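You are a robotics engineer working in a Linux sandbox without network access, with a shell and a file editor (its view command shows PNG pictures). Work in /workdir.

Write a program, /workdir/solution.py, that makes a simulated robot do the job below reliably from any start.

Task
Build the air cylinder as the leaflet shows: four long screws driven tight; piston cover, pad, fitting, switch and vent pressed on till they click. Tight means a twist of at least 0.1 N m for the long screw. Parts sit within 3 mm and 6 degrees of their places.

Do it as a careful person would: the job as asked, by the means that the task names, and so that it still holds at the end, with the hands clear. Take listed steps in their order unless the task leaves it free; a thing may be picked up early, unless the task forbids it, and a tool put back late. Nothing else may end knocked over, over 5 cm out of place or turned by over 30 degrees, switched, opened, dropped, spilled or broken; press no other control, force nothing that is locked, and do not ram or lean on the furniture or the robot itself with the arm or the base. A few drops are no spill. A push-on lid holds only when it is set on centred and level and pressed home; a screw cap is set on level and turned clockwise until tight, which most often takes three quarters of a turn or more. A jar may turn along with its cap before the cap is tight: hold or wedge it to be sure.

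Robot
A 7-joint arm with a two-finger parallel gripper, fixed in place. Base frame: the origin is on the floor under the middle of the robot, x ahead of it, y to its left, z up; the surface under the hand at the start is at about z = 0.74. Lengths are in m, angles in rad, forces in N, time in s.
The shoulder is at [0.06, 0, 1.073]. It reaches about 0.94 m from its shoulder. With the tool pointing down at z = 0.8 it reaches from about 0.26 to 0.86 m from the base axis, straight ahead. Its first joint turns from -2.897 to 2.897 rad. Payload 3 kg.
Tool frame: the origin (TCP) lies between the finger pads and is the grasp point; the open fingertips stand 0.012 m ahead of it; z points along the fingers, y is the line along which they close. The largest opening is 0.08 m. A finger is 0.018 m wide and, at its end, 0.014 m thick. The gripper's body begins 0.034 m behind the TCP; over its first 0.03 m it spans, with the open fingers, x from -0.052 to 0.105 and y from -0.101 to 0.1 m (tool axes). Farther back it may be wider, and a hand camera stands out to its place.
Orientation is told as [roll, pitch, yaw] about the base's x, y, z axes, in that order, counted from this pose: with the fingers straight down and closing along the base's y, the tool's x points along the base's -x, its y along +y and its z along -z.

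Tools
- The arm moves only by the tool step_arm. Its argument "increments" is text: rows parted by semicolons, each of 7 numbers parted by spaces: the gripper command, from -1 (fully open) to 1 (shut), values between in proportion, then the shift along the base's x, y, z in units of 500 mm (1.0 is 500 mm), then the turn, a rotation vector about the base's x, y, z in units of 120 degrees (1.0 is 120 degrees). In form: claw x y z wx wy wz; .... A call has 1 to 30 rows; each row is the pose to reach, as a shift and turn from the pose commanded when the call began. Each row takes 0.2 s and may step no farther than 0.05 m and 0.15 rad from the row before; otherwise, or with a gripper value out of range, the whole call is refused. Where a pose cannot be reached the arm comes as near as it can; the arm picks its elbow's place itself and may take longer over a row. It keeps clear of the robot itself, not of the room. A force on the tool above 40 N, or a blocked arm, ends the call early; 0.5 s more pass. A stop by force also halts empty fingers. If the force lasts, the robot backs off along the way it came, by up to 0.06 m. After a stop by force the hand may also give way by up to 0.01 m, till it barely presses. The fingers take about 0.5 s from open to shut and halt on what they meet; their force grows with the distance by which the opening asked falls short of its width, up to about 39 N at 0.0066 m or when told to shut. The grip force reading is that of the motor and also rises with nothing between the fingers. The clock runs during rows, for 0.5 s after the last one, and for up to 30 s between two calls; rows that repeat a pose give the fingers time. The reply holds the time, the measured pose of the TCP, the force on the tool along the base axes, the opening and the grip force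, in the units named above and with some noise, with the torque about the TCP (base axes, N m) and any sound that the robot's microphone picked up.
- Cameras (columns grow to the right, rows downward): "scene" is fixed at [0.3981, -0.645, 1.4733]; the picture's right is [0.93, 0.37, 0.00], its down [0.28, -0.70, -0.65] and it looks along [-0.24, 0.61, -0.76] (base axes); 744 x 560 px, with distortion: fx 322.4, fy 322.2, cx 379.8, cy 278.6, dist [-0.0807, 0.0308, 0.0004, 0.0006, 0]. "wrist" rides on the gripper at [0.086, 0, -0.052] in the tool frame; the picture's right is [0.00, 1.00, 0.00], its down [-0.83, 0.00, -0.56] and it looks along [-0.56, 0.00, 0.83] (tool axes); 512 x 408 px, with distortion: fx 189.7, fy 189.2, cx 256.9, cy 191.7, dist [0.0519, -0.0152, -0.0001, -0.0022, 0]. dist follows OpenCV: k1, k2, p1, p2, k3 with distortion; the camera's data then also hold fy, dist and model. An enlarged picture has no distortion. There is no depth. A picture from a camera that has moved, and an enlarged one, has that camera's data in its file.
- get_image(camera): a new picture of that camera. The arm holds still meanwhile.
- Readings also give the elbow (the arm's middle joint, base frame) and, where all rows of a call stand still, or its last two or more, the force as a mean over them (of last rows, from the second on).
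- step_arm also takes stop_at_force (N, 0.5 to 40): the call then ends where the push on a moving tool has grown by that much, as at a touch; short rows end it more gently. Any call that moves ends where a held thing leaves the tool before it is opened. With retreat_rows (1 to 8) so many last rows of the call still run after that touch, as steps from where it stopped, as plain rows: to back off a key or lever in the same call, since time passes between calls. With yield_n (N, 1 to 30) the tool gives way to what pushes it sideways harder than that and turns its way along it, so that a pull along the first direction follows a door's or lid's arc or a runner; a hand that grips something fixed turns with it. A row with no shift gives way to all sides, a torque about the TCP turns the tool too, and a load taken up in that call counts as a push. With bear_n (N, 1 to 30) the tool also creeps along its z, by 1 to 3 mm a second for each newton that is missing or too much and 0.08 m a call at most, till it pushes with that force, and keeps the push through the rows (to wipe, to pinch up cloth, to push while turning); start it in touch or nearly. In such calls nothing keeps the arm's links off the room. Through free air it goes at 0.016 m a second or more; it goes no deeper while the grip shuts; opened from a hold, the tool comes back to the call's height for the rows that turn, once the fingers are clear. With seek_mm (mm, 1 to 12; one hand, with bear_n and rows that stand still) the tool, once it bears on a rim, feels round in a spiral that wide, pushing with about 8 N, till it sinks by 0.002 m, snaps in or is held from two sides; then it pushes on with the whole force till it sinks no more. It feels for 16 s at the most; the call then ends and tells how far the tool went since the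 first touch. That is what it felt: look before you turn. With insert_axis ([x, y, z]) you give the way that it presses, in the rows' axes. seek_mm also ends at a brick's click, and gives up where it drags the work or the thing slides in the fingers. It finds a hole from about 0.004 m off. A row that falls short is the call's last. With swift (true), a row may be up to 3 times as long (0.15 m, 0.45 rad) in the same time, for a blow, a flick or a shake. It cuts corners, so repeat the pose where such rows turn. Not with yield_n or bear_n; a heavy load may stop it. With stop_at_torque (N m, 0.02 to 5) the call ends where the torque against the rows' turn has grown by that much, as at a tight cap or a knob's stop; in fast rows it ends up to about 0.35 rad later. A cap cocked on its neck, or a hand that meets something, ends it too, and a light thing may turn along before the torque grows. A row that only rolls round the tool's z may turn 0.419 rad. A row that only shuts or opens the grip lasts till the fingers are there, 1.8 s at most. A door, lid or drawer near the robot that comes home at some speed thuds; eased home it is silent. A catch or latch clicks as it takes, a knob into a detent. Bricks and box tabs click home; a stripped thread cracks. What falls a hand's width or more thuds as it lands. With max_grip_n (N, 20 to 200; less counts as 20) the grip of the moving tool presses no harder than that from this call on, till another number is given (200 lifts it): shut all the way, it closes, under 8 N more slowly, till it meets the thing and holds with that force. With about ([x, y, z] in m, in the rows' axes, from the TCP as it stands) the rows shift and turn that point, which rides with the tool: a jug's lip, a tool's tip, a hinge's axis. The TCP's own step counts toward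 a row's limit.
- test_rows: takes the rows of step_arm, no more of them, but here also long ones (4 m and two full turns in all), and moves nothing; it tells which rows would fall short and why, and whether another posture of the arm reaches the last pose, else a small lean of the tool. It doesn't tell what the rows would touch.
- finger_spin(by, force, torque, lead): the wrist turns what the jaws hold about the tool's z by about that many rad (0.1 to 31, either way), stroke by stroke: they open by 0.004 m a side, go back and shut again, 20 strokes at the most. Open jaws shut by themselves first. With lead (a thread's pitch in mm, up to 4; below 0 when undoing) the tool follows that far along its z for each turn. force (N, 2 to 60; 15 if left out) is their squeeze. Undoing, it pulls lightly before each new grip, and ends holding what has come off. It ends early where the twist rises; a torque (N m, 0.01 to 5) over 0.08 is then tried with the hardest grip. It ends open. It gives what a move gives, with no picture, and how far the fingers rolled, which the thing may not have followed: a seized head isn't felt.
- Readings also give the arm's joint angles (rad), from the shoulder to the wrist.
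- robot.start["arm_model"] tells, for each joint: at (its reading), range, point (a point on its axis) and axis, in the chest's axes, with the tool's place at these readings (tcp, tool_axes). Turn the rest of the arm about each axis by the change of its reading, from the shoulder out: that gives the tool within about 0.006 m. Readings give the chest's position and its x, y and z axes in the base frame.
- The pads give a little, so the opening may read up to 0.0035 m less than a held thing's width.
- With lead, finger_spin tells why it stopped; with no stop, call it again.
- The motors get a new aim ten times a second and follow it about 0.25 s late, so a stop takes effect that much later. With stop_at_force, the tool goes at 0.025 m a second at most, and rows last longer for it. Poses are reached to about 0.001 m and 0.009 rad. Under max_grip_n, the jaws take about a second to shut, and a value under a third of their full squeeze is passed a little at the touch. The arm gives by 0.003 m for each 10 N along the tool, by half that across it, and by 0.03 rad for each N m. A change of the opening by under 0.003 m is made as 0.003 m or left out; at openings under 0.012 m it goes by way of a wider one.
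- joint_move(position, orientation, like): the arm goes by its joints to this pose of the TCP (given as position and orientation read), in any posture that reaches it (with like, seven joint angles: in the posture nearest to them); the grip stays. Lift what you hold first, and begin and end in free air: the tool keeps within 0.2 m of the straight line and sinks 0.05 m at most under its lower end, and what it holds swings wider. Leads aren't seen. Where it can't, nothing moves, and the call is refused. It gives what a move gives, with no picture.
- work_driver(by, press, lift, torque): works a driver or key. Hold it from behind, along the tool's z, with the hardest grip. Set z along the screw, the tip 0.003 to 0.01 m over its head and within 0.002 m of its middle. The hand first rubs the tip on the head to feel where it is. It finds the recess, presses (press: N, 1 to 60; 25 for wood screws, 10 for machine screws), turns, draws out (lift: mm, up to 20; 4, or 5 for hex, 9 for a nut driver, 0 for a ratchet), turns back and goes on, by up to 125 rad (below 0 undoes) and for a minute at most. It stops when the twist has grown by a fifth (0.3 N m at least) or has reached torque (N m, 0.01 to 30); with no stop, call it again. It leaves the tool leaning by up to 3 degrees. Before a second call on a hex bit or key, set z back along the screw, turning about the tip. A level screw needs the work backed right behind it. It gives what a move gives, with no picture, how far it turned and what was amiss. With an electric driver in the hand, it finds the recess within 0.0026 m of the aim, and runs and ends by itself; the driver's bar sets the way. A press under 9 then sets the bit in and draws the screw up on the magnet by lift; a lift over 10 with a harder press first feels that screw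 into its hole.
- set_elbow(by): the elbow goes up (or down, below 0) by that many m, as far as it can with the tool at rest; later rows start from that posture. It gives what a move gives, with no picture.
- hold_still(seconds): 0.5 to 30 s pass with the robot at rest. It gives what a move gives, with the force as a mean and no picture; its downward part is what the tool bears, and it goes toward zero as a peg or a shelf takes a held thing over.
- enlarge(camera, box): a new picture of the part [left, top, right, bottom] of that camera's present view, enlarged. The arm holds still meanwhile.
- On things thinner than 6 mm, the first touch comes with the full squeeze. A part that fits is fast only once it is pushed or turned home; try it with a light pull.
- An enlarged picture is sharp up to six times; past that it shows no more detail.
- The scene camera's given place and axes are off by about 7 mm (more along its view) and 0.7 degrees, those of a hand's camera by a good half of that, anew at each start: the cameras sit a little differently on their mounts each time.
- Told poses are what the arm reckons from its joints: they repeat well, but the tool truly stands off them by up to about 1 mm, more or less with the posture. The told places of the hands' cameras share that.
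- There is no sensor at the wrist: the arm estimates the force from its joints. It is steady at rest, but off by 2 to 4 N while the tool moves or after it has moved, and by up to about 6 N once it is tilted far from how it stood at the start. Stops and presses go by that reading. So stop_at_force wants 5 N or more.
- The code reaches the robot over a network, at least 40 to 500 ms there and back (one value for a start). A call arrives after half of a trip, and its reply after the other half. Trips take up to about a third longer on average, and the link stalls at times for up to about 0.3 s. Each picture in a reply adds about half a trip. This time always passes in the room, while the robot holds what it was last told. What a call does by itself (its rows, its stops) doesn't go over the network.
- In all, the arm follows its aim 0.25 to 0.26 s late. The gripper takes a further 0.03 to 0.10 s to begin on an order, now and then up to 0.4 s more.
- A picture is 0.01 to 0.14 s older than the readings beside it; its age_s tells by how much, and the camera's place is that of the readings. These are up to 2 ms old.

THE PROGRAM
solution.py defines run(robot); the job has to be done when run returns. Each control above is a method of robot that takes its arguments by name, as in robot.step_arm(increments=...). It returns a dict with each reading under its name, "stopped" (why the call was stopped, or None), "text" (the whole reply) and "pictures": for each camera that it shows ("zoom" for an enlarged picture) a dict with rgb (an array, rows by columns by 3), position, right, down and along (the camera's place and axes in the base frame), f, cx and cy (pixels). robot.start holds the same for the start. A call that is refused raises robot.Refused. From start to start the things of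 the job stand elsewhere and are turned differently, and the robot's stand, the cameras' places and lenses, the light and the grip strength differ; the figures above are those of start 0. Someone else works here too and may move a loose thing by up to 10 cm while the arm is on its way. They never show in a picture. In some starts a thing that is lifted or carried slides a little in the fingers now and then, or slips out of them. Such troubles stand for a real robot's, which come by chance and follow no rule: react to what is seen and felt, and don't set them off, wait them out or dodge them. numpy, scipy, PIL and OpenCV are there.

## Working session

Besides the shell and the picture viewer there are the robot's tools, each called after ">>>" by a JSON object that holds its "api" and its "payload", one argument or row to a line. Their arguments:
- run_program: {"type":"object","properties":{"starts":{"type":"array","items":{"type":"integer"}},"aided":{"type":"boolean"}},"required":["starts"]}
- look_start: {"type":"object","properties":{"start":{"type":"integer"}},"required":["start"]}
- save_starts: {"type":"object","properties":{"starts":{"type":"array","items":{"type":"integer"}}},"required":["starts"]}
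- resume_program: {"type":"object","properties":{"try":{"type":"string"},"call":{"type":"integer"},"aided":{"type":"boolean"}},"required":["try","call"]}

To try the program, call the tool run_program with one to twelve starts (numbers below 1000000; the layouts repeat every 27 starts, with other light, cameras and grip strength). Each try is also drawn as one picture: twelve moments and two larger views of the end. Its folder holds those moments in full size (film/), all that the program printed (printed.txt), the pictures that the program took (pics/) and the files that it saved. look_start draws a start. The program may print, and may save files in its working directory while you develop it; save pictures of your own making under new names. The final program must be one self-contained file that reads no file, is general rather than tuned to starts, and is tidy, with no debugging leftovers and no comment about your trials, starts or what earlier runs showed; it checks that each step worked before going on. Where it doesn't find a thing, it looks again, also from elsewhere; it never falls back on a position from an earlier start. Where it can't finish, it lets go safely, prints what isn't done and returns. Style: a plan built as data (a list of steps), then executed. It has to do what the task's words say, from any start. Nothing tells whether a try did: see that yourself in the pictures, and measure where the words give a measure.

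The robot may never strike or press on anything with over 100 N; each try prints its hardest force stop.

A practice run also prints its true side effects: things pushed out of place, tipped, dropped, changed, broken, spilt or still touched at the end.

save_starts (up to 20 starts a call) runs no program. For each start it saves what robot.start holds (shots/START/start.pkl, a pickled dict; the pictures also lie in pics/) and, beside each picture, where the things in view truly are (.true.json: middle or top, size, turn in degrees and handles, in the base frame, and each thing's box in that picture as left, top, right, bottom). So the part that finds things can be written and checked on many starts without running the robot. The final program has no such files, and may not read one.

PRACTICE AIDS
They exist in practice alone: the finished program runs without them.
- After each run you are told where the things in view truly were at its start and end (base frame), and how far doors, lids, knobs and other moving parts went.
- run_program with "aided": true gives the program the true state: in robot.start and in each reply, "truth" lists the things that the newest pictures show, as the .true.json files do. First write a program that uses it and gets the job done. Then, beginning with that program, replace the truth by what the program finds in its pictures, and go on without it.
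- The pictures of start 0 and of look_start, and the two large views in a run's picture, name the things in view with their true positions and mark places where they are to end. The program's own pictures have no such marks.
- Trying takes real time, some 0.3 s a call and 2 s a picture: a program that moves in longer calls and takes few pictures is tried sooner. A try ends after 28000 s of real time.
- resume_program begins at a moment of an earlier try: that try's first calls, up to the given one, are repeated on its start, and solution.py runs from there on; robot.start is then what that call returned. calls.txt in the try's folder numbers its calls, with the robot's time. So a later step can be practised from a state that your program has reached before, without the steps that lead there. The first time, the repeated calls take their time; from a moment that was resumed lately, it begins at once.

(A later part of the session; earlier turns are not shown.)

```bash
cd /workdir; cat dev/src/45_finding.py dev/src/70_survey.py
```

```text
# ---------------------------------------------------------------- finding things by their paints

@lru_cache
def probes(kind):
    """Points on a kind's skin, by paint, and points just off it, where its paints should not show."""
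    shape, rng = kind.shape, np.random.default_rng(0)
    gap, count = 6 * MM + 0.015 * shape.radius, int(120 + 2e4 * shape.radius ** 2)
    on = {paint: rng.permutation(skin)[:count] for paint, skin in shape.painted.items()}
    corners = np.vstack([shape.edges(shape.centre + way, 2 * MM)[0] for way in [*np.eye(3), *-np.eye(3)]])
    around = corners[rng.integers(len(corners), size=4000)] + gap * unit(rng.normal(size=(4000, 3)))
    return on, around[shape.distance(around) > 0.7 * gap][:count + 150]


def paint_score(on, around, weights=None):
    """High only where each paint shows on the thing and none of them around it."""
    return np.sqrt(np.exp(np.average(np.log(np.array(on) + 0.03), 0, weights)) * np.maximum(1 - around, 0))


class PaintTest:
    """Tells how well the colours in some views bear out poses near that of a thing."""

    def __init__(self, thing, views, screens):
        on, around = probes(thing.kind)
        self.groups = [([paint], []) for paint in on] + [(list(on), [])]
        for view in views:
            eye, near = view.camera[:3, 3], in_line(screens, thing, view)
            for (_, group), points in zip(self.groups, [*on.values(), around]):
                far = apply(thing.pose, points)
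                if points is around:
                    far = eye + (far - eye) * (eye[2] - BENCH_Z) / np.maximum(eye[2] - far[:, 2:], 0.02)
                seen = ~thing.hides(far, eye) & view.shows(far, near)
                if seen.any():
                    group.append((view, points[seen]))

    def scores(self, poses):
        means = []
        for paints, group in self.groups:
            total, count = np.zeros(len(poses)), 8
            for view, points in group:
                seen = inverse(view.camera) @ np.array(poses)
                pixels = view.project(points @ seen[:, :3, :3].transpose(0, 2, 1) + seen[:, None, :3, 3])
                weight = sample(view.clear, pixels)
                total += (weight * np.max([sample(view.likeness(paint), pixels) for paint in paints], 0)).sum(1)
                count = count + 0.7 * weight.sum(1) + 0.3 * len(points)
            means.append(total / count)
        weights = [min(20, 0.1 + sum(len(points) for _, points in group)) for _, group in self.groups[:-1]]
        return paint_score(means[:-1], means[-1], weights)


def slide_to_fit(thing, views, screens):
    """The thing slid and turned on the bench till its paints fit best."""
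    rng, radius = np.random.default_rng(0), thing.kind.shape.radius
    scale = 2 * MM + 0.12 * radius
    while scale > 0.7 * MM:
        moves = rng.normal(size=(120, 6)) * scale * np.array([1, 1, 0, 0, 0, 1 / radius])
        poses = [thing.pose] + [nudged(thing.pose, move, thing.centre) for move in moves]
        thing = Thing(thing.kind, poses[PaintTest(thing, views, screens).scores(poses).argmax()])
        scale *= 0.65
    return thing


class Sweep:
    """The paints in some views, laid on level grids about a pose on the bench."""
    CELL, LEVEL = 2.5 * MM, 6 * MM

    def __init__(self, views, middle, reach, known=(), fallen=()):
        self.views, self.known, self.fallen, self.layers = [view.beside(known) for view in views], known, fallen, {}
        self.count = np.ceil(2 * np.array(reach) / self.CELL).astype(int)
        self.corner = middle @ pose([-reach[0], -reach[1], 0])

    def homography(self, view, level):
        """From the cells of a grid to the pixels of a view."""
        t = inverse(view.camera) @ shifted(self.corner, UP * level * self.LEVEL)
        lens = np.array([[view.f, 0, view.centre[0]], [0, view.f, view.centre[1]], [0, 0, 1]])
        return lens @ (t[:3, [0, 1, 3]] * [self.CELL, self.CELL, 1])

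    def layer(self, paint, level):
        """The mean likeness to a paint over the views; for paint None, how many views there are."""
        if (paint, level) not in self.layers:
            total = 0
            for k, view in enumerate(self.views):
                image = view.clear * (view.likeness(paint) if paint else 1)
                total = total + cv2.warpPerspective(image * self.backdrops[k] if paint in DULL_PAINTS else image,
                                                    self.homography(view, level), tuple(self.count),
                                                    flags=cv2.INTER_LINEAR | cv2.WARP_INVERSE_MAP)
            self.layers[paint, level] = (total + 0.01) / (self.layer(None, level) + 0.1) if paint else total
        return self.layers[paint, level]

    @cached_property
    def backdrops(self):
        """For each view: 0 where it looks past the bench, else 1."""
        return [cv2.warpPerspective(self.bench, self.homography(view, 0), tuple(view.size),
                                    borderMode=cv2.BORDER_REPLICATE) for view in self.views]

    @cached_property
    def bare(self):
        """The contours of the stretches of bare bench."""
        blue = cv2.morphologyEx((self.layer("bench", 0) > 0.4).astype(np.uint8), cv2.MORPH_OPEN, np.ones((5, 5)))
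        contours = cv2.findContours(blue, cv2.RETR_EXTERNAL, cv2.CHAIN_APPROX_SIMPLE)[0]
        return [contour for contour in contours if cv2.contourArea(contour) > 0.002 / self.CELL ** 2]

    @cached_property
    def bench(self):
        """1 on the grid within the bench's outline, except under the leaflet; else 0."""
        within = np.zeros(self.count[::-1], np.uint8)
        if self.bare:
            cv2.fillConvexPoly(within, cv2.convexHull(np.vstack(self.bare)), 1)
        for thing in self.known:
            if thing.kind is LEAFLET:
                within[self.footprint(thing.skin) > 0] = 0
        return within

    def footprint(self, points):
        """1 on the grid within the outline of some points, else 0."""
        cells = (apply(inverse(self.corner), points)[:, :2] / self.CELL).astype(np.int32)
        return cv2.fillConvexPoly(np.zeros(self.count[::-1], np.uint8), cv2.convexHull(cells), 1)

    def outline(self):
        """The corners of the bench's largest bare stretch, in the base frame."""
        cells = cv2.convexHull(max(self.bare, key=cv2.contourArea))[:, 0]
        return apply(self.corner, np.c_[cells, np.zeros(len(cells))] * self.CELL)

    def on_bench(self, point):
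        column, row = np.clip(apply(inverse(self.corner), point)[:2] / self.CELL, 0, self.count - 1).astype(int)
        return cv2.dilate(self.bench, np.ones((5, 5)))[row, column] > 0

    def mean_over(self, paints, points, stride):
        """For each place on the grid: the paints' mean likeness at points that are counted from it."""
        nx, ny = self.count
        total = np.zeros((ny, nx), np.float32)[::stride, ::stride].copy()
        for x, y, level in np.round(points / [self.CELL, self.CELL, self.LEVEL]).astype(int):
            for paint in paints:
                part = self.layer(paint, level)[max(y, y % stride)::stride, max(x, x % stride)::stride]
                room = total[max(0, -(y // stride)):, max(0, -(x // stride)):]
                rows, columns = np.minimum(part.shape, room.shape)
                room[:rows, :columns] += part[:rows, :columns]
        return total / max(len(points), 1)

    def ledges(self):
        """The level tops of the known things, each as its height above the bench and its cells on the grid."""
        for thing in self.known:
            for block in thing.kind.shape.solids:
                if isinstance(block, Block) and thing.upright and block.half[:2].min() > 0.022:
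                    corners = apply(thing.pose, block.centre + block.half * list(product((-1, 1), (-1, 1), [1])))
                    cells = self.footprint(corners)
                    if cells.any():
                        yield corners[:, 2].mean() - BENCH_Z, cells

    def guesses(self, kind):
        """The places where a thing of a kind may be, by its paints alone; the likeliest first."""
        on, around = probes(kind)
        rests, floors, peaks = list(kind.rests), [(0.0, self.bench)], []
        if kind in self.fallen:
            rests += kind.tumbles
            floors += self.ledges()
        for rest, (floor, cells) in product(rests, floors):
            rest = shifted(rest, UP * floor - flat(apply(rest, kind.shape.centre)))
            ground = apply(rest, around)
            ground = ground[(ground[:, 2] > floor) & ~Thing(kind, rest).hides(ground - UP, UP * 9)]
            groups = [([paint], apply(rest, points[:60 // len(on)])) for paint, points in on.items()]
            groups.append((list(on), ground[:30]))
            extent = np.linalg.norm(apply(rest, kind.shape.skin)[:, :2], axis=1).max()
            stride = max(1, round(extent / 12 / self.CELL))
            margin = 1 + 2 * int(max(0, extent - 0.1) / self.CELL)
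            within = cv2.erode(cells, np.ones((margin, margin)))[::stride, ::stride]
            folds = kind.folds if abs(rest[2, 2]) > 0.9 else 1
            for yaw in np.arange(0, 2 * np.pi / folds, np.clip(8 * MM / extent, 0.1, 0.3)) if folds else [0]:
                spin = pose(rot=turn(UP * yaw))
                means = [self.mean_over(paints, apply(spin, points), stride) for paints, points in groups]
                score = paint_score(means[:-1], means[-1]) * within
                tops = (score >= cv2.dilate(score, np.ones((7, 7)))) & (score > 0.35)
                peaks += [(score[row, column], np.array([column, row, 0]) * stride * self.CELL, spin @ rest)
                          for row, column in np.argwhere(tops)]
        peaks.sort(key=lambda peak: -peak[0])
        return (Thing(kind, self.corner @ shifted(rest, place)) for _, place, rest in peaks[:1500])

    def spots(self, kinds, count):
        """Where on the bench the paints of the kinds show most, apart from the known things."""
        paints = {paint for kind in kinds for paint in probes(kind)[0]}
        showing = np.max([self.layer(paint, 1) for paint in paints], 0) * cv2.erode(self.bench, np.ones((7, 7)))
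        showing = cv2.GaussianBlur(showing, (0, 0), 2.5)
        for _ in range(count):
            _, most, _, cell = cv2.minMaxLoc(showing)
            if most > 0.2:
                yield apply(self.corner, np.r_[cell, 0] * self.CELL)
            cv2.circle(showing, cell, int(0.07 / self.CELL), 0, -1)


def alike(a, b):
    """Whether two poses of a thing lie so near that fitting leads from one to the other."""
    across, _, along = (a.pose[:3, :3] * b.pose[:3, :3]).sum(0)
    return (length(a.centre - b.centre) < 6 * MM + 0.5 * a.kind.shape.radius
            and (abs(along) if a.kind.flips else along) > 0.8 and [1, across, abs(across)][a.kind.folds] > 0.8)


def clash(a, b):
    """Whether two things would take up the same room."""
    if length(a.centre - b.centre) > a.kind.shape.radius + b.kind.shape.radius:
        return False
    a, b = sorted([a, b], key=lambda thing: thing.kind.shape.radius)
    return (b.distance(a.skin[::3]) < 0).mean() > (0.5 if b.kind is SCREW_RACK and a.kind is SCREW else 0.3)


def fillings(rack):
    """The things that belong to a piece of furniture, for each way round that it may stand."""
    return [[Thing(kind, rack.pose @ spin @ place) for kind, place in FURNITURE.get(rack.kind, [])]
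            for spin in spins_of(rack.kind.folds)]


def resting_spread(kind, shift):
    return [shift, shift, kind.rise, kind.lean, kind.lean, min(0.15, 1.5 * shift / kind.shape.radius)]


def verified(thing, views, spread, screens):
    """A thing measured in some views, though not sunk into the bench, with a score for how well
    edges and paints bear it out: (score, thing)."""
    thing, support = measure(thing, views, spread, screens)
    score = support * PaintTest(thing, views, screens).scores([thing.pose])[0]
    return score, Thing(thing.kind, shifted(thing.pose, UP * max(0.0, BENCH_Z - thing.skin[:, 2].min())))


def hole_score(thing, views, screens):
    """How much the views speak for a thing's pose, by how dark they show the holes and blanks that face them."""
    score, spots = 0.0, [(1, hole) for hole in thing.kind.holes] + [(-1, blank) for blank in thing.kind.blanks]
    for view, (sign, (x, y, z, radius)) in product(views, spots):
        rings = [apply(thing.pose, circle(r, z, (x, y))) for r in (radius / 2, radius + 2.5)]
        sight = view.camera[:3, 3] - rings[0][0]
        if (abs(unit(sight) @ thing.pose[:3, 2]) > 0.5 and radius * MM * view.f > 3 * length(sight)
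                and view.shows(np.vstack(rings), [thing, *screens]).mean() > 0.8):
            mouth, face = (np.median(sample(view.tones[..., 1], view.pixels(points)[None])) for points in rings)
            score += sign * (np.clip(face - mouth, 0, 0.4) - 0.2)
    return score


def recognised(thing, views, spread, screens):
    """A loose thing verified, and turned over or round if that suits its holes better: (score, thing)."""
    best = verified(thing, views, spread, screens)
    middle, most = thing.kind.shape.solids[0].centre, max(hole_score(best[1], views, screens), 0)
    axes = (UP, EX, EY, EY) if thing.kind.folds else (EY,)
    for axis in axes if thing.kind.holes else ():
        twin = Thing(thing.kind, thing.pose @ nudged(pose(), np.r_[0, 0, 0, np.pi * axis], middle))
        finding = verified(twin, views, spread, screens)
        darkness = hole_score(finding[1], views, screens)
        if darkness > most + 0.12:
            best, most, thing = finding, darkness, finding[1]
    return best


def findings(kind, sweep, count=3):
    """The likeliest places of things of a kind beside the known ones, each as (score, thing)."""
    guesses, known, count = [], sweep.known, count + len(kind.tumbles) * (kind in sweep.fallen)
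    racked = [thing for rack in known for filling in fillings(rack) for thing in filling
              if thing.kind is kind and not any(clash(thing, other) for other in known)]
    for guess in sweep.guesses(kind):
        if not any(alike(guess, other) for other in guesses) and not any(clash(guess, other) for other in known):
            guesses.append(guess)
            if len(guesses) == 3 * count:
                break
    slid = []
    for guess in racked + guesses:
        views = [view for view in sweep.views if view.shows(guess.skin[::7]).mean() > 0.15]
        guess = guess if guess in racked else slide_to_fit(guess, views, known)
        if views and sweep.on_bench(guess.centre):
            slid.append((PaintTest(guess, views, known).scores([guess.pose])[0], guess, views))
    found = []
    for _, guess, views in sorted(slid, key=lambda entry: -entry[0])[:count]:
        score, thing = recognised(guess, views, resting_spread(kind, 2.5 * MM), known)
        found.append((score * (0.9 if thing.tumbled else 1), thing))
    return sorted(found, key=lambda finding: -finding[0])


def identify(kinds, views, middle, reach, known, fallen, least):
    """The things of the listed kinds that the views show beside the known ones, within a reach
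    of a pose. Where two kinds fit the same spot, the better fit takes it."""
    wanted, found = list(kinds), []
    for _ in range(2):
        sweep = Sweep(views, middle, reach, known + found, fallen)
        options = [finding for kind in dict.fromkeys(wanted)
                   for finding in findings(kind, sweep, 2 + wanted.count(kind))]
        for score, thing in sorted(options, key=lambda option: -option[0]):
            if score > least and thing.kind in wanted and not any(clash(thing, other) for other in known + found):
                wanted.remove(thing.kind)
                found.append(thing)
                NOTE("  found", thing.kind.name, score=score, at=thing.centre / MM)
    return found


def contents(rack, views):
    """The things that belong to a piece of furniture, the way round that fits the views."""
    return max(fillings(rack),
               key=lambda things: sum(PaintTest(thing, views, [rack]).scores([thing.pose])[0] for thing in things))

# ---------------------------------------------------------------- surveying the bench

class Surveyor:
    """Keeps the list of things on the bench in step with what the camera shows."""
    LEAST_SCORE = 0.13              # below this a thing isn't where it was
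    FAIR_SCORE = 0.22               # enough for a thing that is found in a close view
    SURE_SCORE = 0.32

    def __init__(self, pilot, camera):
        self.pilot, self.camera, self.things = pilot, camera, pilot.things
        self.fixture = None
        self.built = []             # the fixture and what has been put on it
        self.fallen = set()         # the kinds of which a thing may have fallen over
        self.outline = None         # of the bench

    def loose(self, *kinds):
        """The things that can be taken: those of some kinds, or else all."""
        return [thing for thing in self.things
                if (thing.kind in kinds if kinds else thing.kind.grips) and thing not in self.built]

    def inside(self, spots):
        """How far spots lie within the bench's outline."""
        return np.array([cv2.pointPolygonTest(self.outline, tuple(spot[:2]), True) for spot in spots])

    def others(self, thing):
        return [other for other in self.things if other is not thing]

    def go_to_see(self, place, target, yaw):
        """Points the camera at a target from a place, or from as near to it as the arm gets."""
        chain = self.pilot.chain
        home = flat(chain.shoulder) + 0.48 * unit(flat(place - chain.shoulder)) + UP * place[2]
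        for share in np.linspace(0, 1, 6):
            tool = self.camera.facing(place + share * (home - place), target, yaw)
            postures = chain.postures(tool)
            if postures and chain.strain(postures[0]) < 1.5:
                return self.pilot.travel(tool, postures[0])
        raise Trouble("the camera cannot get there")

    def look_from(self, place, points, yaw):
        self.go_to_see(place, np.mean(points, 0), yaw)
        return self.camera.look(points)

    def find_fixture(self):
        """Looks down from above, and goes on toward the side where more of the bench shows."""
        shoulder = self.pilot.chain.shoulder
        yaw = heading(self.pilot.arm.tool[:3, 3] - shoulder)
        for stride in (0.6, 0.5, 0.4, 0.35, 0.3, 0.25):
            middle = pose(flat(shoulder) + UP * BENCH_Z, turn(UP * yaw)) @ pose([0.55, 0, 0])
            corners = apply(middle, [[x, y, 0] for x in (-0.24, 0.24) for y in (-0.36, 0.36)])
            view = self.look_from(apply(middle, [-0.02, 0, 0.52]), corners, yaw)
            sweep = Sweep([view], middle, (0.42, 0.5))
            for score, thing in findings(FIXTURE, sweep)[:1]:
                if score > 0.3 and view.shows(thing.skin).mean() > 0.6:
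                    return thing
            right, left = np.array_split(sweep.layer("bench", 0), 2)
            yaw += stride if left.sum() > right.sum() else -stride
        raise Trouble("the fixture is not to be seen")

    def whole_bench(self):
        """The middle of the stretch to be searched, and its reach to either side."""
        return self.fixture.pose @ pose([0, 0.05, 0]), (0.72, 0.36)

    def overviews(self, height=0.5, depth=0.0):
        """Views of the whole bench, from a row of places above it."""
        frame = self.fixture.pose
        views, row = [], np.linspace(-0.48, 0.48, 6)
        for k, x in enumerate(row if apply(inverse(frame), self.pilot.arm.tool[:3, 3])[0] < 0 else row[::-1]):
            corners = apply(frame, [[0.85 * x + dx, y, 0] for dx in (-0.3, 0.3) for y in (-0.22, 0.36)])
            place = apply(frame, [x, depth + (0.06 if k % 2 else -0.08), height])
            views.append(self.look_from(place, corners, heading(frame[:3, 1])))
        return views

    def calibrate(self):
        """Finds the fixture and, from several sides of it, how the camera sits. Returns overviews."""
        self.fixture = self.find_fixture()
        centre, corners = self.fixture.centre, self.fixture.skin[::20]
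        out = unit(flat(centre - self.pilot.chain.shoulder))
        close = [self.look_from(centre + UP * 0.31 - out * back, corners, heading(out) + yaw)
                 for back, yaw in [(0.0, 100 * DEG), (0.16, 10 * DEG), (0.02, -80 * DEG)]]
        wide = self.overviews()
        sightings = []
        for view in close + wide:
            if view.shows(self.fixture.skin).mean() > 0.9:
                seen, support = measure(self.fixture, [view], [8 * MM, 8 * MM, 5 * MM, 0.01, 0.01, 0.02])
                sightings += [(view, seen)] if support > 0.4 else []
        if len(sightings) < 3:
            raise Trouble("the fixture is not seen well enough to calibrate the camera")
        self.fixture = self.camera.calibrate(sightings)
        for view in wide:
            view.camera = view.camera @ self.camera.error
        return wide

    def closer_views(self, spot, reach, height):
        """Two views of the bench about a spot, from its left and its right."""
        out = unit(flat(spot - self.pilot.chain.shoulder))
        frame = pose(flat(spot) + UP * BENCH_Z, turn(UP * heading(out)))
        corners = apply(frame, [[x, y, 0] for x in (-reach, reach) for y in (-reach, reach)])
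        return [self.look_from(apply(frame, [0, side * 0.25 * height, height]), corners, heading(out))
                for side in (-1, 1)]

    def leads(self, missing, sweep):
        """Spots for a closer look while kinds are missing: where they fit best, then where their paints show."""
        for kind in dict.fromkeys(missing):
            fits = findings(kind, sweep)[:1] if kind in missing else []
            yield from (flat(thing.centre) + UP * BENCH_Z for score, thing in fits if score > self.LEAST_SCORE)
        yield from sweep.spots(missing, 3 + len(missing))

    def pick_out(self, kinds, views, middle, reach):
        """Adds the things of the listed kinds that the views show, with a closer look where
        they leave doubt. Returns the kinds that are still missing."""
        missing = list(kinds)

        def add(found):
            for thing in found:
                missing.remove(thing.kind)
                self.things.append(thing)
                self.things.extend(contents(thing, views) if thing.kind in FURNITURE else [])

        add(identify(missing, views, middle, reach, self.things, self.fallen, self.SURE_SCORE))
        for spot in self.leads(missing, Sweep(views, middle, reach, self.things, self.fallen)) if missing else []:
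            close = self.closer_views(spot, 0.13, 0.34)
            add(identify(missing, close, pose(spot), (0.17, 0.17), self.things, self.fallen, self.FAIR_SCORE))
            if not missing:
                break
        return missing

    def search_bench(self, kinds, views=None):
        """Searches the whole bench, from new places each time. Returns the kinds that are still missing."""
        for height, depth in [(0.5, 0.0), (0.44, 0.14), (0.44, -0.08)]:
            if kinds:
                views = views or self.overviews(height, depth)
                kinds = self.pick_out(kinds, views, *self.whole_bench())
                views = None
        return kinds

    def search_near(self, kinds, spot):
        spot = flat(spot) + UP * BENCH_Z
        self.pick_out(kinds, self.closer_views(spot, 0.2, 0.42), pose(spot), (0.25, 0.25))

    def survey(self):
        views = self.overviews() if self.built else self.calibrate()
        self.things[:], self.built = [self.fixture], [self.fixture]
        self.outline = Sweep(views, *self.whole_bench()).outline()[:, :2].astype(np.float32)
        missing = self.search_bench(list(FURNITURE), views)
        if missing:
            raise Trouble(f"the {missing[0].name} is not to be seen")
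        self.search_bench(LOOSE, views)

    def find_again(self, thing, views, spread):
        """A thing as the views show it, with its score: where it was or, if that fits clearly better, nearby."""
        others = self.others(thing)
        score, seen = recognised(thing, views, spread, others)
        if score < 0.28:
            sweep = Sweep(views, pose(flat(thing.centre) + UP * BENCH_Z), (0.16, 0.16), others, self.fallen)
            for finding in findings(thing.kind, sweep, 2)[:1]:
                NOTE("  nearby", thing.kind.name, here=score, there=finding[0], shift=(finding[1].centre - thing.centre) / MM)
                if finding[0] > max(self.FAIR_SCORE, 1.7 * score):
                    return finding
        return score, seen

    def confirm(self, things, views, spread):
        """Measures things anew in some views, and searches for those that aren't there any more."""
        gone = []
        for thing in things:
            score, seen = self.find_again(thing, views, spread)
            NOTE("  confirm", thing.kind.name, score=score, shift=(seen.centre - thing.centre) / MM, view=views[-1] if len(views) > 1 or score < 0.15 else None, things=[seen])
            if score > self.LEAST_SCORE:
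                thing.pose = seen.pose
            else:
                gone.append(thing)
        for thing in gone:
            self.things.remove(thing)
        if gone:
            self.search_near([thing.kind for thing in gone], gone[0].centre)
        for thing in gone:
            for found in self.loose(thing.kind):
                if length(found.centre - thing.centre) < 5 * MM:
                    thing.pose, self.things[self.things.index(found)] = found.pose, thing

    def pinpoint(self, thing, earlier, close):
        """Measures a thing in a close view and, if it has not moved since, in an earlier one."""
        spread = np.maximum(resting_spread(thing.kind, 1.5 * MM), MM)
        stayed = verified(thing, [close], spread, self.others(thing))[0] > self.LEAST_SCORE
        self.confirm([thing], [earlier, close] if stayed else [close], spread)

    def revisit(self, thing):
        """Takes a closer look at a thing and at the loose ones about it, and gives it up if it stays doubtful."""
        near = [other for other in self.loose() if other.distance(thing.centre) < 0.08]
        views, spread = self.closer_views(thing.centre, 0.16, 0.36), [3 * MM, 3 * MM, MM, 0.03, 0.03, 0.06]
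        self.confirm(near, views, spread)
        if thing in self.things and verified(thing, views, spread, self.others(thing))[0] < self.SURE_SCORE:
            self.things.remove(thing)

    def review(self, view):
        """Brings the loose things that a view shows well up to date."""
        shown = [thing for thing in self.loose() if view.shows(
            thing.skin[thing.skin[:, 2] > thing.centre[2]], in_line(self.others(thing), thing, view)).mean() > 0.7]
        self.confirm(shown, [view], [2 * MM, 2 * MM, 0.3 * MM, 0.01, 0.01, 0.03])
```

```bash
cd /workdir; cat dev/src/50_arm.py dev/src/60_room.py
```

```text
# ---------------------------------------------------------------- the arm

class Chain:
    """The arm's kinematics."""

    def __init__(self, start):
        model = start["arm_model"]
        chest = pose(start["chest position"], np.array(start["chest axes"]).T)
        self.at = np.array(model["at"])
        self.low, self.high = np.array(model["range"]).T + [[0.04], [-0.04]]
        self.low[3] = 0.5
        self.points = apply(chest, model["point"])
        self.axes = unit(np.array(model["axis"]) @ chest[:3, :3].T)
        self.tool = chest @ pose(model["tcp"], Rotation.from_matrix(np.array(model["tool_axes"]).T).as_matrix())
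        self.shoulder = self.points[0]

    def forward(self, q):
        """The tool's pose, and each joint's point and axis."""
        rot, shift = np.eye(3), np.zeros(3)
        points, axes = np.empty((7, 3)), np.empty((7, 3))
        for k in range(7):
            points[k], axes[k] = rot @ self.points[k] + shift, rot @ self.axes[k]
            rot = rot @ turn(self.axes[k] * (q[k] - self.at[k]))
            shift = points[k] - rot @ self.points[k]
        return pose(shift, rot) @ self.tool, points, axes

    def balls(self, q):
        """Balls that hold the wrist and the forearm: their centres and radii."""
        _, points, axes = self.forward(q)
        wrist, fore, side, motor = points[4], axes[4], axes[5], points[6] - 0.107 * axes[6]
        balls = [(motor, 0.052), (motor - 0.04 * axes[6], 0.052), ((motor + wrist) / 2, 0.055), (wrist, 0.062),
                 (wrist + 0.07 * side, 0.062), (wrist + 0.08 * side - 0.08 * fore, 0.05),
                 (wrist + 0.06 * side - 0.16 * fore, 0.05), (wrist - 0.25 * fore, 0.075), (points[3], 0.1)]
        return np.array([centre for centre, _ in balls]), np.array([radius for _, radius in balls])

    def strain(self, q):
        """How awkward a posture is: joints near their ends, the elbow or wrist swung out."""
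        share = (2 * q - self.low - self.high) / (self.high - self.low)
        return (share ** 8).sum(-1) + 0.15 * q[..., 2] ** 2 + 0.03 * q[..., 4] ** 2

    def solve(self, goal, q, relax=False):
        """The posture near q with the tool at goal, or None. With relax it eases the strain, too."""
        q = np.array(q, float)
        for k in range(50):
            tool, points, axes = self.forward(q)
            error = np.r_[goal[:3, 3] - tool[:3, 3], 0.3 * rotvec_of(goal[:3, :3] @ tool[:3, :3].T)]
            easing = relax and k < 25
            if length(error) < 2e-4 and not easing:
                return q
            jacobian = np.hstack([np.cross(axes, tool[:3, 3] - points), 0.3 * axes]).T
            pull = -0.3 * (self.strain(q + 1e-4 * np.eye(7)) - self.strain(q)) / 1e-4 if easing else np.zeros(7)
            for _ in range(2):
                step = pull + jacobian.T @ np.linalg.solve(jacobian @ jacobian.T + 1e-4 * np.eye(6),
                                                           error - jacobian @ pull)
                stuck = ((q <= self.low) & (step < 0)) | ((q >= self.high) & (step > 0))
                if not stuck.any():
                    break
                jacobian[:, stuck], pull[stuck] = 0, 0
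            q = np.clip(q + step / max(1, np.abs(step).max() / 0.4), self.low, self.high)
        return None

    def may_reach(self, goal):
        return length(goal[:3, 3] - 0.21 * goal[:3, 2] - self.shoulder) < 0.81

    def postures(self, goal):
        """Postures with the tool at goal, the easiest first."""
        if not self.may_reach(goal):
            return []
        found = []
        for roll in (0.0,) if goal[2, 2] < -0.9 else (0.0, -1.4, 1.4):
            seed = np.array([heading(goal[:3, 3] - 0.2 * goal[:3, 2] - self.shoulder), 0.3, 0, 1.9, roll, 1.0, 0])
            tool = self.forward(seed)[0]
            across = tool[:3, :3].T @ turn_between(goal[:3, 2], tool[:3, 2]) @ goal[:3, 0]
            middle = (self.low[6] + self.high[6]) / 2
            seed[6] = np.clip(middle + wrap(heading(across) - middle), self.low[6], self.high[6])
            q = self.solve(goal, seed, relax=True)
            if q is not None and all(length(q - other) > 0.3 for other in found):
                found.append(q)
        return sorted(found, key=self.strain)


class Arm:
    """Moves the tool and keeps the latest readings."""

    def __init__(self, robot):
        self.robot = robot
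        self.chain = Chain(robot.start)
        self.claw = -1.0
        self.offset = np.zeros(3)
        self.sounds = ""            # what the microphone has picked up since this was last emptied
        self.read(robot.start)

    def read(self, reply):
        rot = Rotation.from_euler("xyz", reply["orientation"]).as_matrix() @ TOOL_DOWN
        self.tool = pose(reply["position"] - self.offset, rot)
        self.joints = np.array(reply["joint angles"])
        self.opening = reply["gripper_width"]
        self.force, self.twist = np.array(reply["ft_force"]), reply["moment"][2]
        self.stopped = reply.get("stopped")
        self.sounds += f" {reply.get('heard', '')}"

    def rows(self, steps, **options):
        """One call of step_arm; the steps are shifts and turns from the pose at its start."""
        scaled = np.array(steps) / np.repeat([0.5, 120 * DEG], 3)
        text = "; ".join(" ".join(f"{value:.6f}" for value in [self.claw, *row]) for row in scaled)
        self.read(self.robot.step_arm(increments=text, **options))

    def move(self, *goals, speed=0.23, **options):
        """Goes straight from goal to goal, at one speed or one for each. Returns whether it got there."""
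        path = [self.tool]
        for goal, pace in zip(goals, np.broadcast_to(speed, len(goals))):
            start = path[-1]
            count = max(length(goal[:3, 3] - start[:3, 3]) / (0.2 * pace),
                        length(rotvec_of(goal[:3, :3] @ start[:3, :3].T)) / 0.13)
            path += [blend(start, goal, share) for share in np.linspace(0, 1, int(count + 1.98))[1:]]
        for first in range(1, len(path), 30):
            self.rows([np.r_[t[:3, 3] - self.tool[:3, 3], rotvec_of(t[:3, :3] @ self.tool[:3, :3].T)]
                       for t in path[first:first + 30]], **options)
            if self.stopped:
                return False
        return True

    def swing(self, goal, joints):
        """Goes to a pose by the joints or, if the robot refuses that, by rows along the same way."""
        angles = Rotation.from_matrix(goal[:3, :3] @ TOOL_DOWN).as_euler("xyz")
        try:
            self.read(self.robot.joint_move(position=goal[:3, 3].tolist(), orientation=angles.tolist(),
                                            like=joints.tolist()))
        except self.robot.Refused:
            self.move(*[self.chain.forward(q)[0] for q in np.linspace(self.joints, joints, 6)[1:]])
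        return not self.stopped

    def aim_fingers(self, opening):
        """Sets the opening that the fingers take with the next move."""
        self.claw = 1 - 2 * min(opening, WIDE_OPEN) / WIDE_OPEN

    def fingers(self, opening):
        self.aim_fingers(opening)
        self.rows([np.zeros(6)])

    def bear_down(self, force, **options):
        """Creeps straight down till the tool pushes with a force, and keeps that up for a while."""
        self.rows([np.zeros(6)] * 8, bear_n=force, insert_axis=[0, 0, -1], **options)


def told_pose(picture):
    axes = np.stack([picture["right"], picture["down"], picture["along"]], 1)
    return pose(picture["position"], Rotation.from_matrix(axes).as_matrix())


class Camera:
    """The wrist camera."""
    PITCH = 34.16 * DEG
    AXES = turn(-EY * PITCH) @ turn(UP * np.pi / 2)

    def __init__(self, arm):
        self.arm = arm
        self.lens = arm.robot.start["pictures"]["wrist"]
        self.told_mount = pose(apply(inverse(arm.tool), self.lens["position"]), self.AXES)
        self.error = pose()         # where the camera truly is, seen from where it is told to be
        self.bench = None
        self.pairs = []             # readings of the tool, each with the camera's told pose

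    @property
    def mount(self):
        return self.told_mount @ self.error

    def box(self, points):
        """The part of the picture that holds the points."""
        lens = self.lens
        size = np.array(lens["rgb"].shape[1::-1])
        seen = apply(inverse(self.arm.tool @ self.mount), points)
        rays = np.clip(seen[:, :2] / np.maximum(seen[:, 2:], 1e-3), -1.3, 1.3)
        matrix = np.array([[lens["f"], 0, lens["cx"]], [0, lens.get("fy", lens["f"]), lens["cy"]], [0, 0, 1]])
        pixels = cv2.projectPoints(np.c_[rays, np.ones(len(rays))], np.zeros(3), np.zeros(3), matrix,
                                   np.array(lens.get("dist", np.zeros(5)), float))[0][:, 0]
        low, high = np.clip([pixels.min(0), pixels.max(0)], 0, size)
        half = size / 2 * np.clip(((high - low) / size).max(), 1 / 6, 1)
        middle = np.clip((low + high) / 2, half, size - half)
        return [int(round(value)) for value in [*(middle - half), *(middle + half)]]

    def look(self, points, margin=10 * MM):
        """An enlarged view of the points and a margin about them."""
        points = np.vstack([np.atleast_2d(points) + margin * way for way in [*np.eye(3), *-np.eye(3)]])
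        picture = self.arm.robot.enlarge(camera="wrist", box=self.box(points))["pictures"]["zoom"]
        told = told_pose(picture)
        self.pairs.append((self.arm.tool, told))
        if self.bench is None:
            self.bench = bench_colour(picture["rgb"])
        return View(picture, told @ self.error, told @ inverse(self.told_mount), self.arm.opening, self.bench)

    def facing(self, place, target, yaw):
        """The tool's pose at which the camera stands at a place and sees the target clear of the fingers."""
        rot = turn_between(-UP, target - place) @ tool_axes(yaw, self.PITCH - 14 * DEG)
        return pose(place - rot @ self.mount[:3, 3], rot)

    def calibrate(self, sightings):
        """Finds how the camera truly sits from several (view, fixture as measured in it). Returns the fixture."""
        points = FIXTURE.shape.skin[::40]
        first = sightings[0][1]

        def misfit(x):
            error, fixture = nudged(pose(), x[:6]), nudged(first.pose, x[6:])
            gaps = [view.project(apply(inverse(view.camera @ error) @ fixture, points))
                    - view.pixels(apply(seen.pose, points)) for view, seen in sightings]
            level = np.r_[(fixture[2, 3] - BENCH_Z) / MM, fixture[:2, 2] / 0.002]
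            return np.r_[np.ravel(gaps) * 2 / len(points) ** 0.5, x[:3] / (6 * MM), x[3:6] / 0.008, level]

        x = least_squares(misfit, np.zeros(12), x_scale=MM).x
        self.error = nudged(pose(), x[:6])
        self.match_readings()
        return Thing(FIXTURE, nudged(first.pose, x[6:]))

    def match_readings(self):
        """Tells the camera's place on the tool from the level offset that the tool's readings have."""
        rows = np.vstack([np.c_[told[:3, :3] @ self.AXES.T, -np.eye(3)[:, :2]] for _, told in self.pairs])
        x = np.linalg.lstsq(rows, np.ravel([told[:3, 3] - tool[:3, 3] for tool, told in self.pairs]), rcond=None)[0]
        self.told_mount, self.arm.offset = pose(x[:3], self.AXES), np.r_[x[3:], 0]
        self.arm.tool = shifted(self.arm.tool, -self.arm.offset)

# ---------------------------------------------------------------- keeping clear

@lru_cache
def hand_boxes(opening_mm):
    """The hand's boxes in the tool's frame: centres, half sizes, and which of them are fingers."""
    fingers = fingers_shape(opening_mm).solids
    boxes = [*fingers, *PALM.solids, *WRIST.solids]
    return (np.array([box.centre for box in boxes]), np.array([box.half for box in boxes]),
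            np.arange(len(boxes)) < len(fingers))


def hand_lowest(tool, opening):
    """The height of the lowest corner of each of the hand's boxes."""
    centres, halves, _ = hand_boxes(round(opening / MM))
    return apply(tool, centres)[:, 2] - halves @ np.abs(tool[2, :3])


def lift_needed(tool, opening, points, margin):
    """How far above a pose the hand has to stop, as it comes straight down, to keep a margin from the
    points (its body keeps 2 mm more) and to clear the bench. Zero if it gets there."""
    centres, halves, is_finger = hand_boxes(round(opening / MM))
    lift = max(0.0, (BENCH_Z + np.where(is_finger, 1, 5) * MM - hand_lowest(tool, opening)).max() - 1e-6)
    halves = halves + margin + 2 * MM * ~is_finger[:, None]
    middles, spans = apply(tool, centres), halves @ np.abs(tool[:3, :3].T)
    x, y, z = points[points[:, 2] > (middles - spans)[:, 2].min()].T
    box, point = np.nonzero((z > (middles - spans)[:, 2:]) & (np.abs(x - middles[:, :1]) < spans[:, :1])
                            & (np.abs(y - middles[:, 1:2]) < spans[:, 1:2]))
    local = (np.stack([x[point], y[point], z[point]], 1) - middles[box]) @ tool[:3, :3]
    enter, leave = box_crossing(local, -tool[2, :3], halves[box])
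    return leave[leave > enter].max(initial=lift)


def tops(points, cell=3 * MM):
    """Of the points that stand one above the other, the highest."""
    points = points[np.argsort(-points[:, 2])]
    return points[np.unique(np.round(points[:, :2] / cell) @ [1, 10000], return_index=True)[1]]


def obstacles(things, *without):
    return tops(np.vstack([np.empty((0, 3))] + [thing.skin for thing in things if thing not in without]))


def arm_room(chain, joints, points):
    """How far the wrist and the forearm stay from the bench and the points."""
    centres, radii = chain.balls(joints)
    room = (centres[:, 2] - radii).min() - BENCH_Z
    gaps = points[points[:, 2] > BENCH_Z + room - 0.05, None] - centres
    gaps[..., 2] = np.minimum(gaps[..., 2], 0)
    return (np.linalg.norm(gaps, axis=-1) - radii).min(initial=room)


def around(points, place, radius):
    return points[np.linalg.norm(points[:, :2] - place[:2], axis=1) < radius]


class Pilot:
    """Takes the hand, and what it holds, from place to place above the things on the bench."""
    CRUISE = 0.2

    def __init__(self, arm, things):
        self.arm, self.chain, self.things = arm, arm.chain, things
        self.load = None            # the held thing, with its pose in the tool's frame
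        self.grip = None            # how that is held

    def load_skin(self, tool):
        return apply(tool, self.load.skin[::5]) if self.load else np.empty((0, 3))

    def height(self, tool):
        """How far above the bench the hand and its load are."""
        return min(hand_lowest(tool, self.arm.opening).min(), self.load_skin(tool)[:, 2].min(initial=9)) - BENCH_Z

    def raised(self, tool, height):
        return shifted(tool, UP * max(0.0, height - self.height(tool)))

    def lifted(self, joints, height, reach=1.0):
        """A posture with the hand raised to a height and drawn in to a reach, if the arm can do that."""
        tool = self.chain.forward(joints)[0]
        out = flat(tool[:3, 3] - self.chain.shoulder)
        higher = self.chain.solve(self.raised(shifted(tool, unit(out) * min(0.0, reach - length(out))), height), joints)
        return joints if higher is None else higher

    def swing_is_clear(self, start, end, points):
        floor = min(self.CRUISE, *(self.height(self.chain.forward(joints)[0]) for joints in (start, end))) - 0.03
        points = points[points[:, 2] > BENCH_Z + floor - 0.03]
        for joints in np.linspace(start, end, int(np.abs(end - start).max() / 0.04) + 2):
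            tool = self.chain.forward(joints)[0]
            load, near = self.load_skin(tool), around(points, tool[:3, 3], 0.3)
            if (self.height(tool) < floor or arm_room(self.chain, joints, points) < 0.02
                    or lift_needed(tool, self.arm.opening, near, 0.015) > 0
                    or (len(load) and len(near) and cKDTree(load).query(near)[0].min() < 0.02)):
                return False
        return True

    def legs(self, start, end):
        """The swing between two postures, cut into legs that keep near a straight line."""
        path = np.array([self.chain.forward(joints)[0][:3, 3] for joints in np.linspace(start, end, 9)])
        if (np.linalg.norm(path - np.linspace(path[0], path[-1], 9), axis=1).max() < 0.15
                and path[:, 2].min() > min(path[0, 2], path[-1, 2]) - 0.035):
            return [end]
        return self.legs(start, (start + end) / 2) + self.legs((start + end) / 2, end)

    def route(self, joints, points):
        """The lowest clear way to above a posture, direct or else nearer to the shoulder:
        the pose to rise to, and the postures to swing through."""
        for detour in (False, True):
            start, end = self.arm.joints, joints
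            for height in np.arange(2, 20) * self.CRUISE / 8:
                start, end = self.lifted(start, height), self.lifted(end, height)
                stops = [start, *[self.lifted(stop, height, 0.6) for stop in (start, end) if detour], end]
                swings = list(zip(stops, stops[1:]))
                if height >= self.CRUISE and all(self.swing_is_clear(*swing, points) for swing in swings):
                    return self.chain.forward(start)[0], [leg for swing in swings for leg in self.legs(*swing)]
        raise Trouble("there is no clear way for the arm")

    def holds(self):
        return self.arm.opening / MM > 0.3 * self.grip.width + 0.7 * self.grip.closed

    def require_load(self):
        if self.load and not self.holds():
            kind, self.load = self.load.kind, None
            raise Lost(kind)

    def require(self, arrived):
        self.require_load()
        if not arrived:
            raise Trouble(f"the arm was stopped on its way ({self.arm.stopped})")

    def travel(self, goal, joints):
        """Up, across and straight down to a pose; slowly where the hand passes close by something."""
        arm, points = self.arm, obstacles(self.things)
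        apart = inverse(goal) @ at_height(arm.tool, goal[2, 3])
        if length(apart[:3, 3]) > 12 * MM or length(rotvec_of(apart[:3, :3])) > 8 * DEG:
            there = self.chain.solve(goal, joints)
            top, legs = self.route(joints if there is None else there, points)
            self.require(top[2, 3] < arm.tool[2, 3] + 3 * MM or arm.move(top))
            for leg in legs:
                self.require(arm.swing(self.chain.forward(leg)[0], leg))
            if arm.tool[2, 3] < goal[2, 3] + 3 * MM:
                return
        level = max(arm.tool[2, 3], goal[2, 3])
        tight = goal[2, 3] + lift_needed(goal, arm.opening, around(points, goal[:3, 3], 0.2), 10 * MM)
        self.require(arm.move(at_height(arm.tool, level), at_height(goal, level), at_height(goal, min(tight, level)),
                              goal, speed=[0.1, 0.1, 0.23, 0.05]))
```

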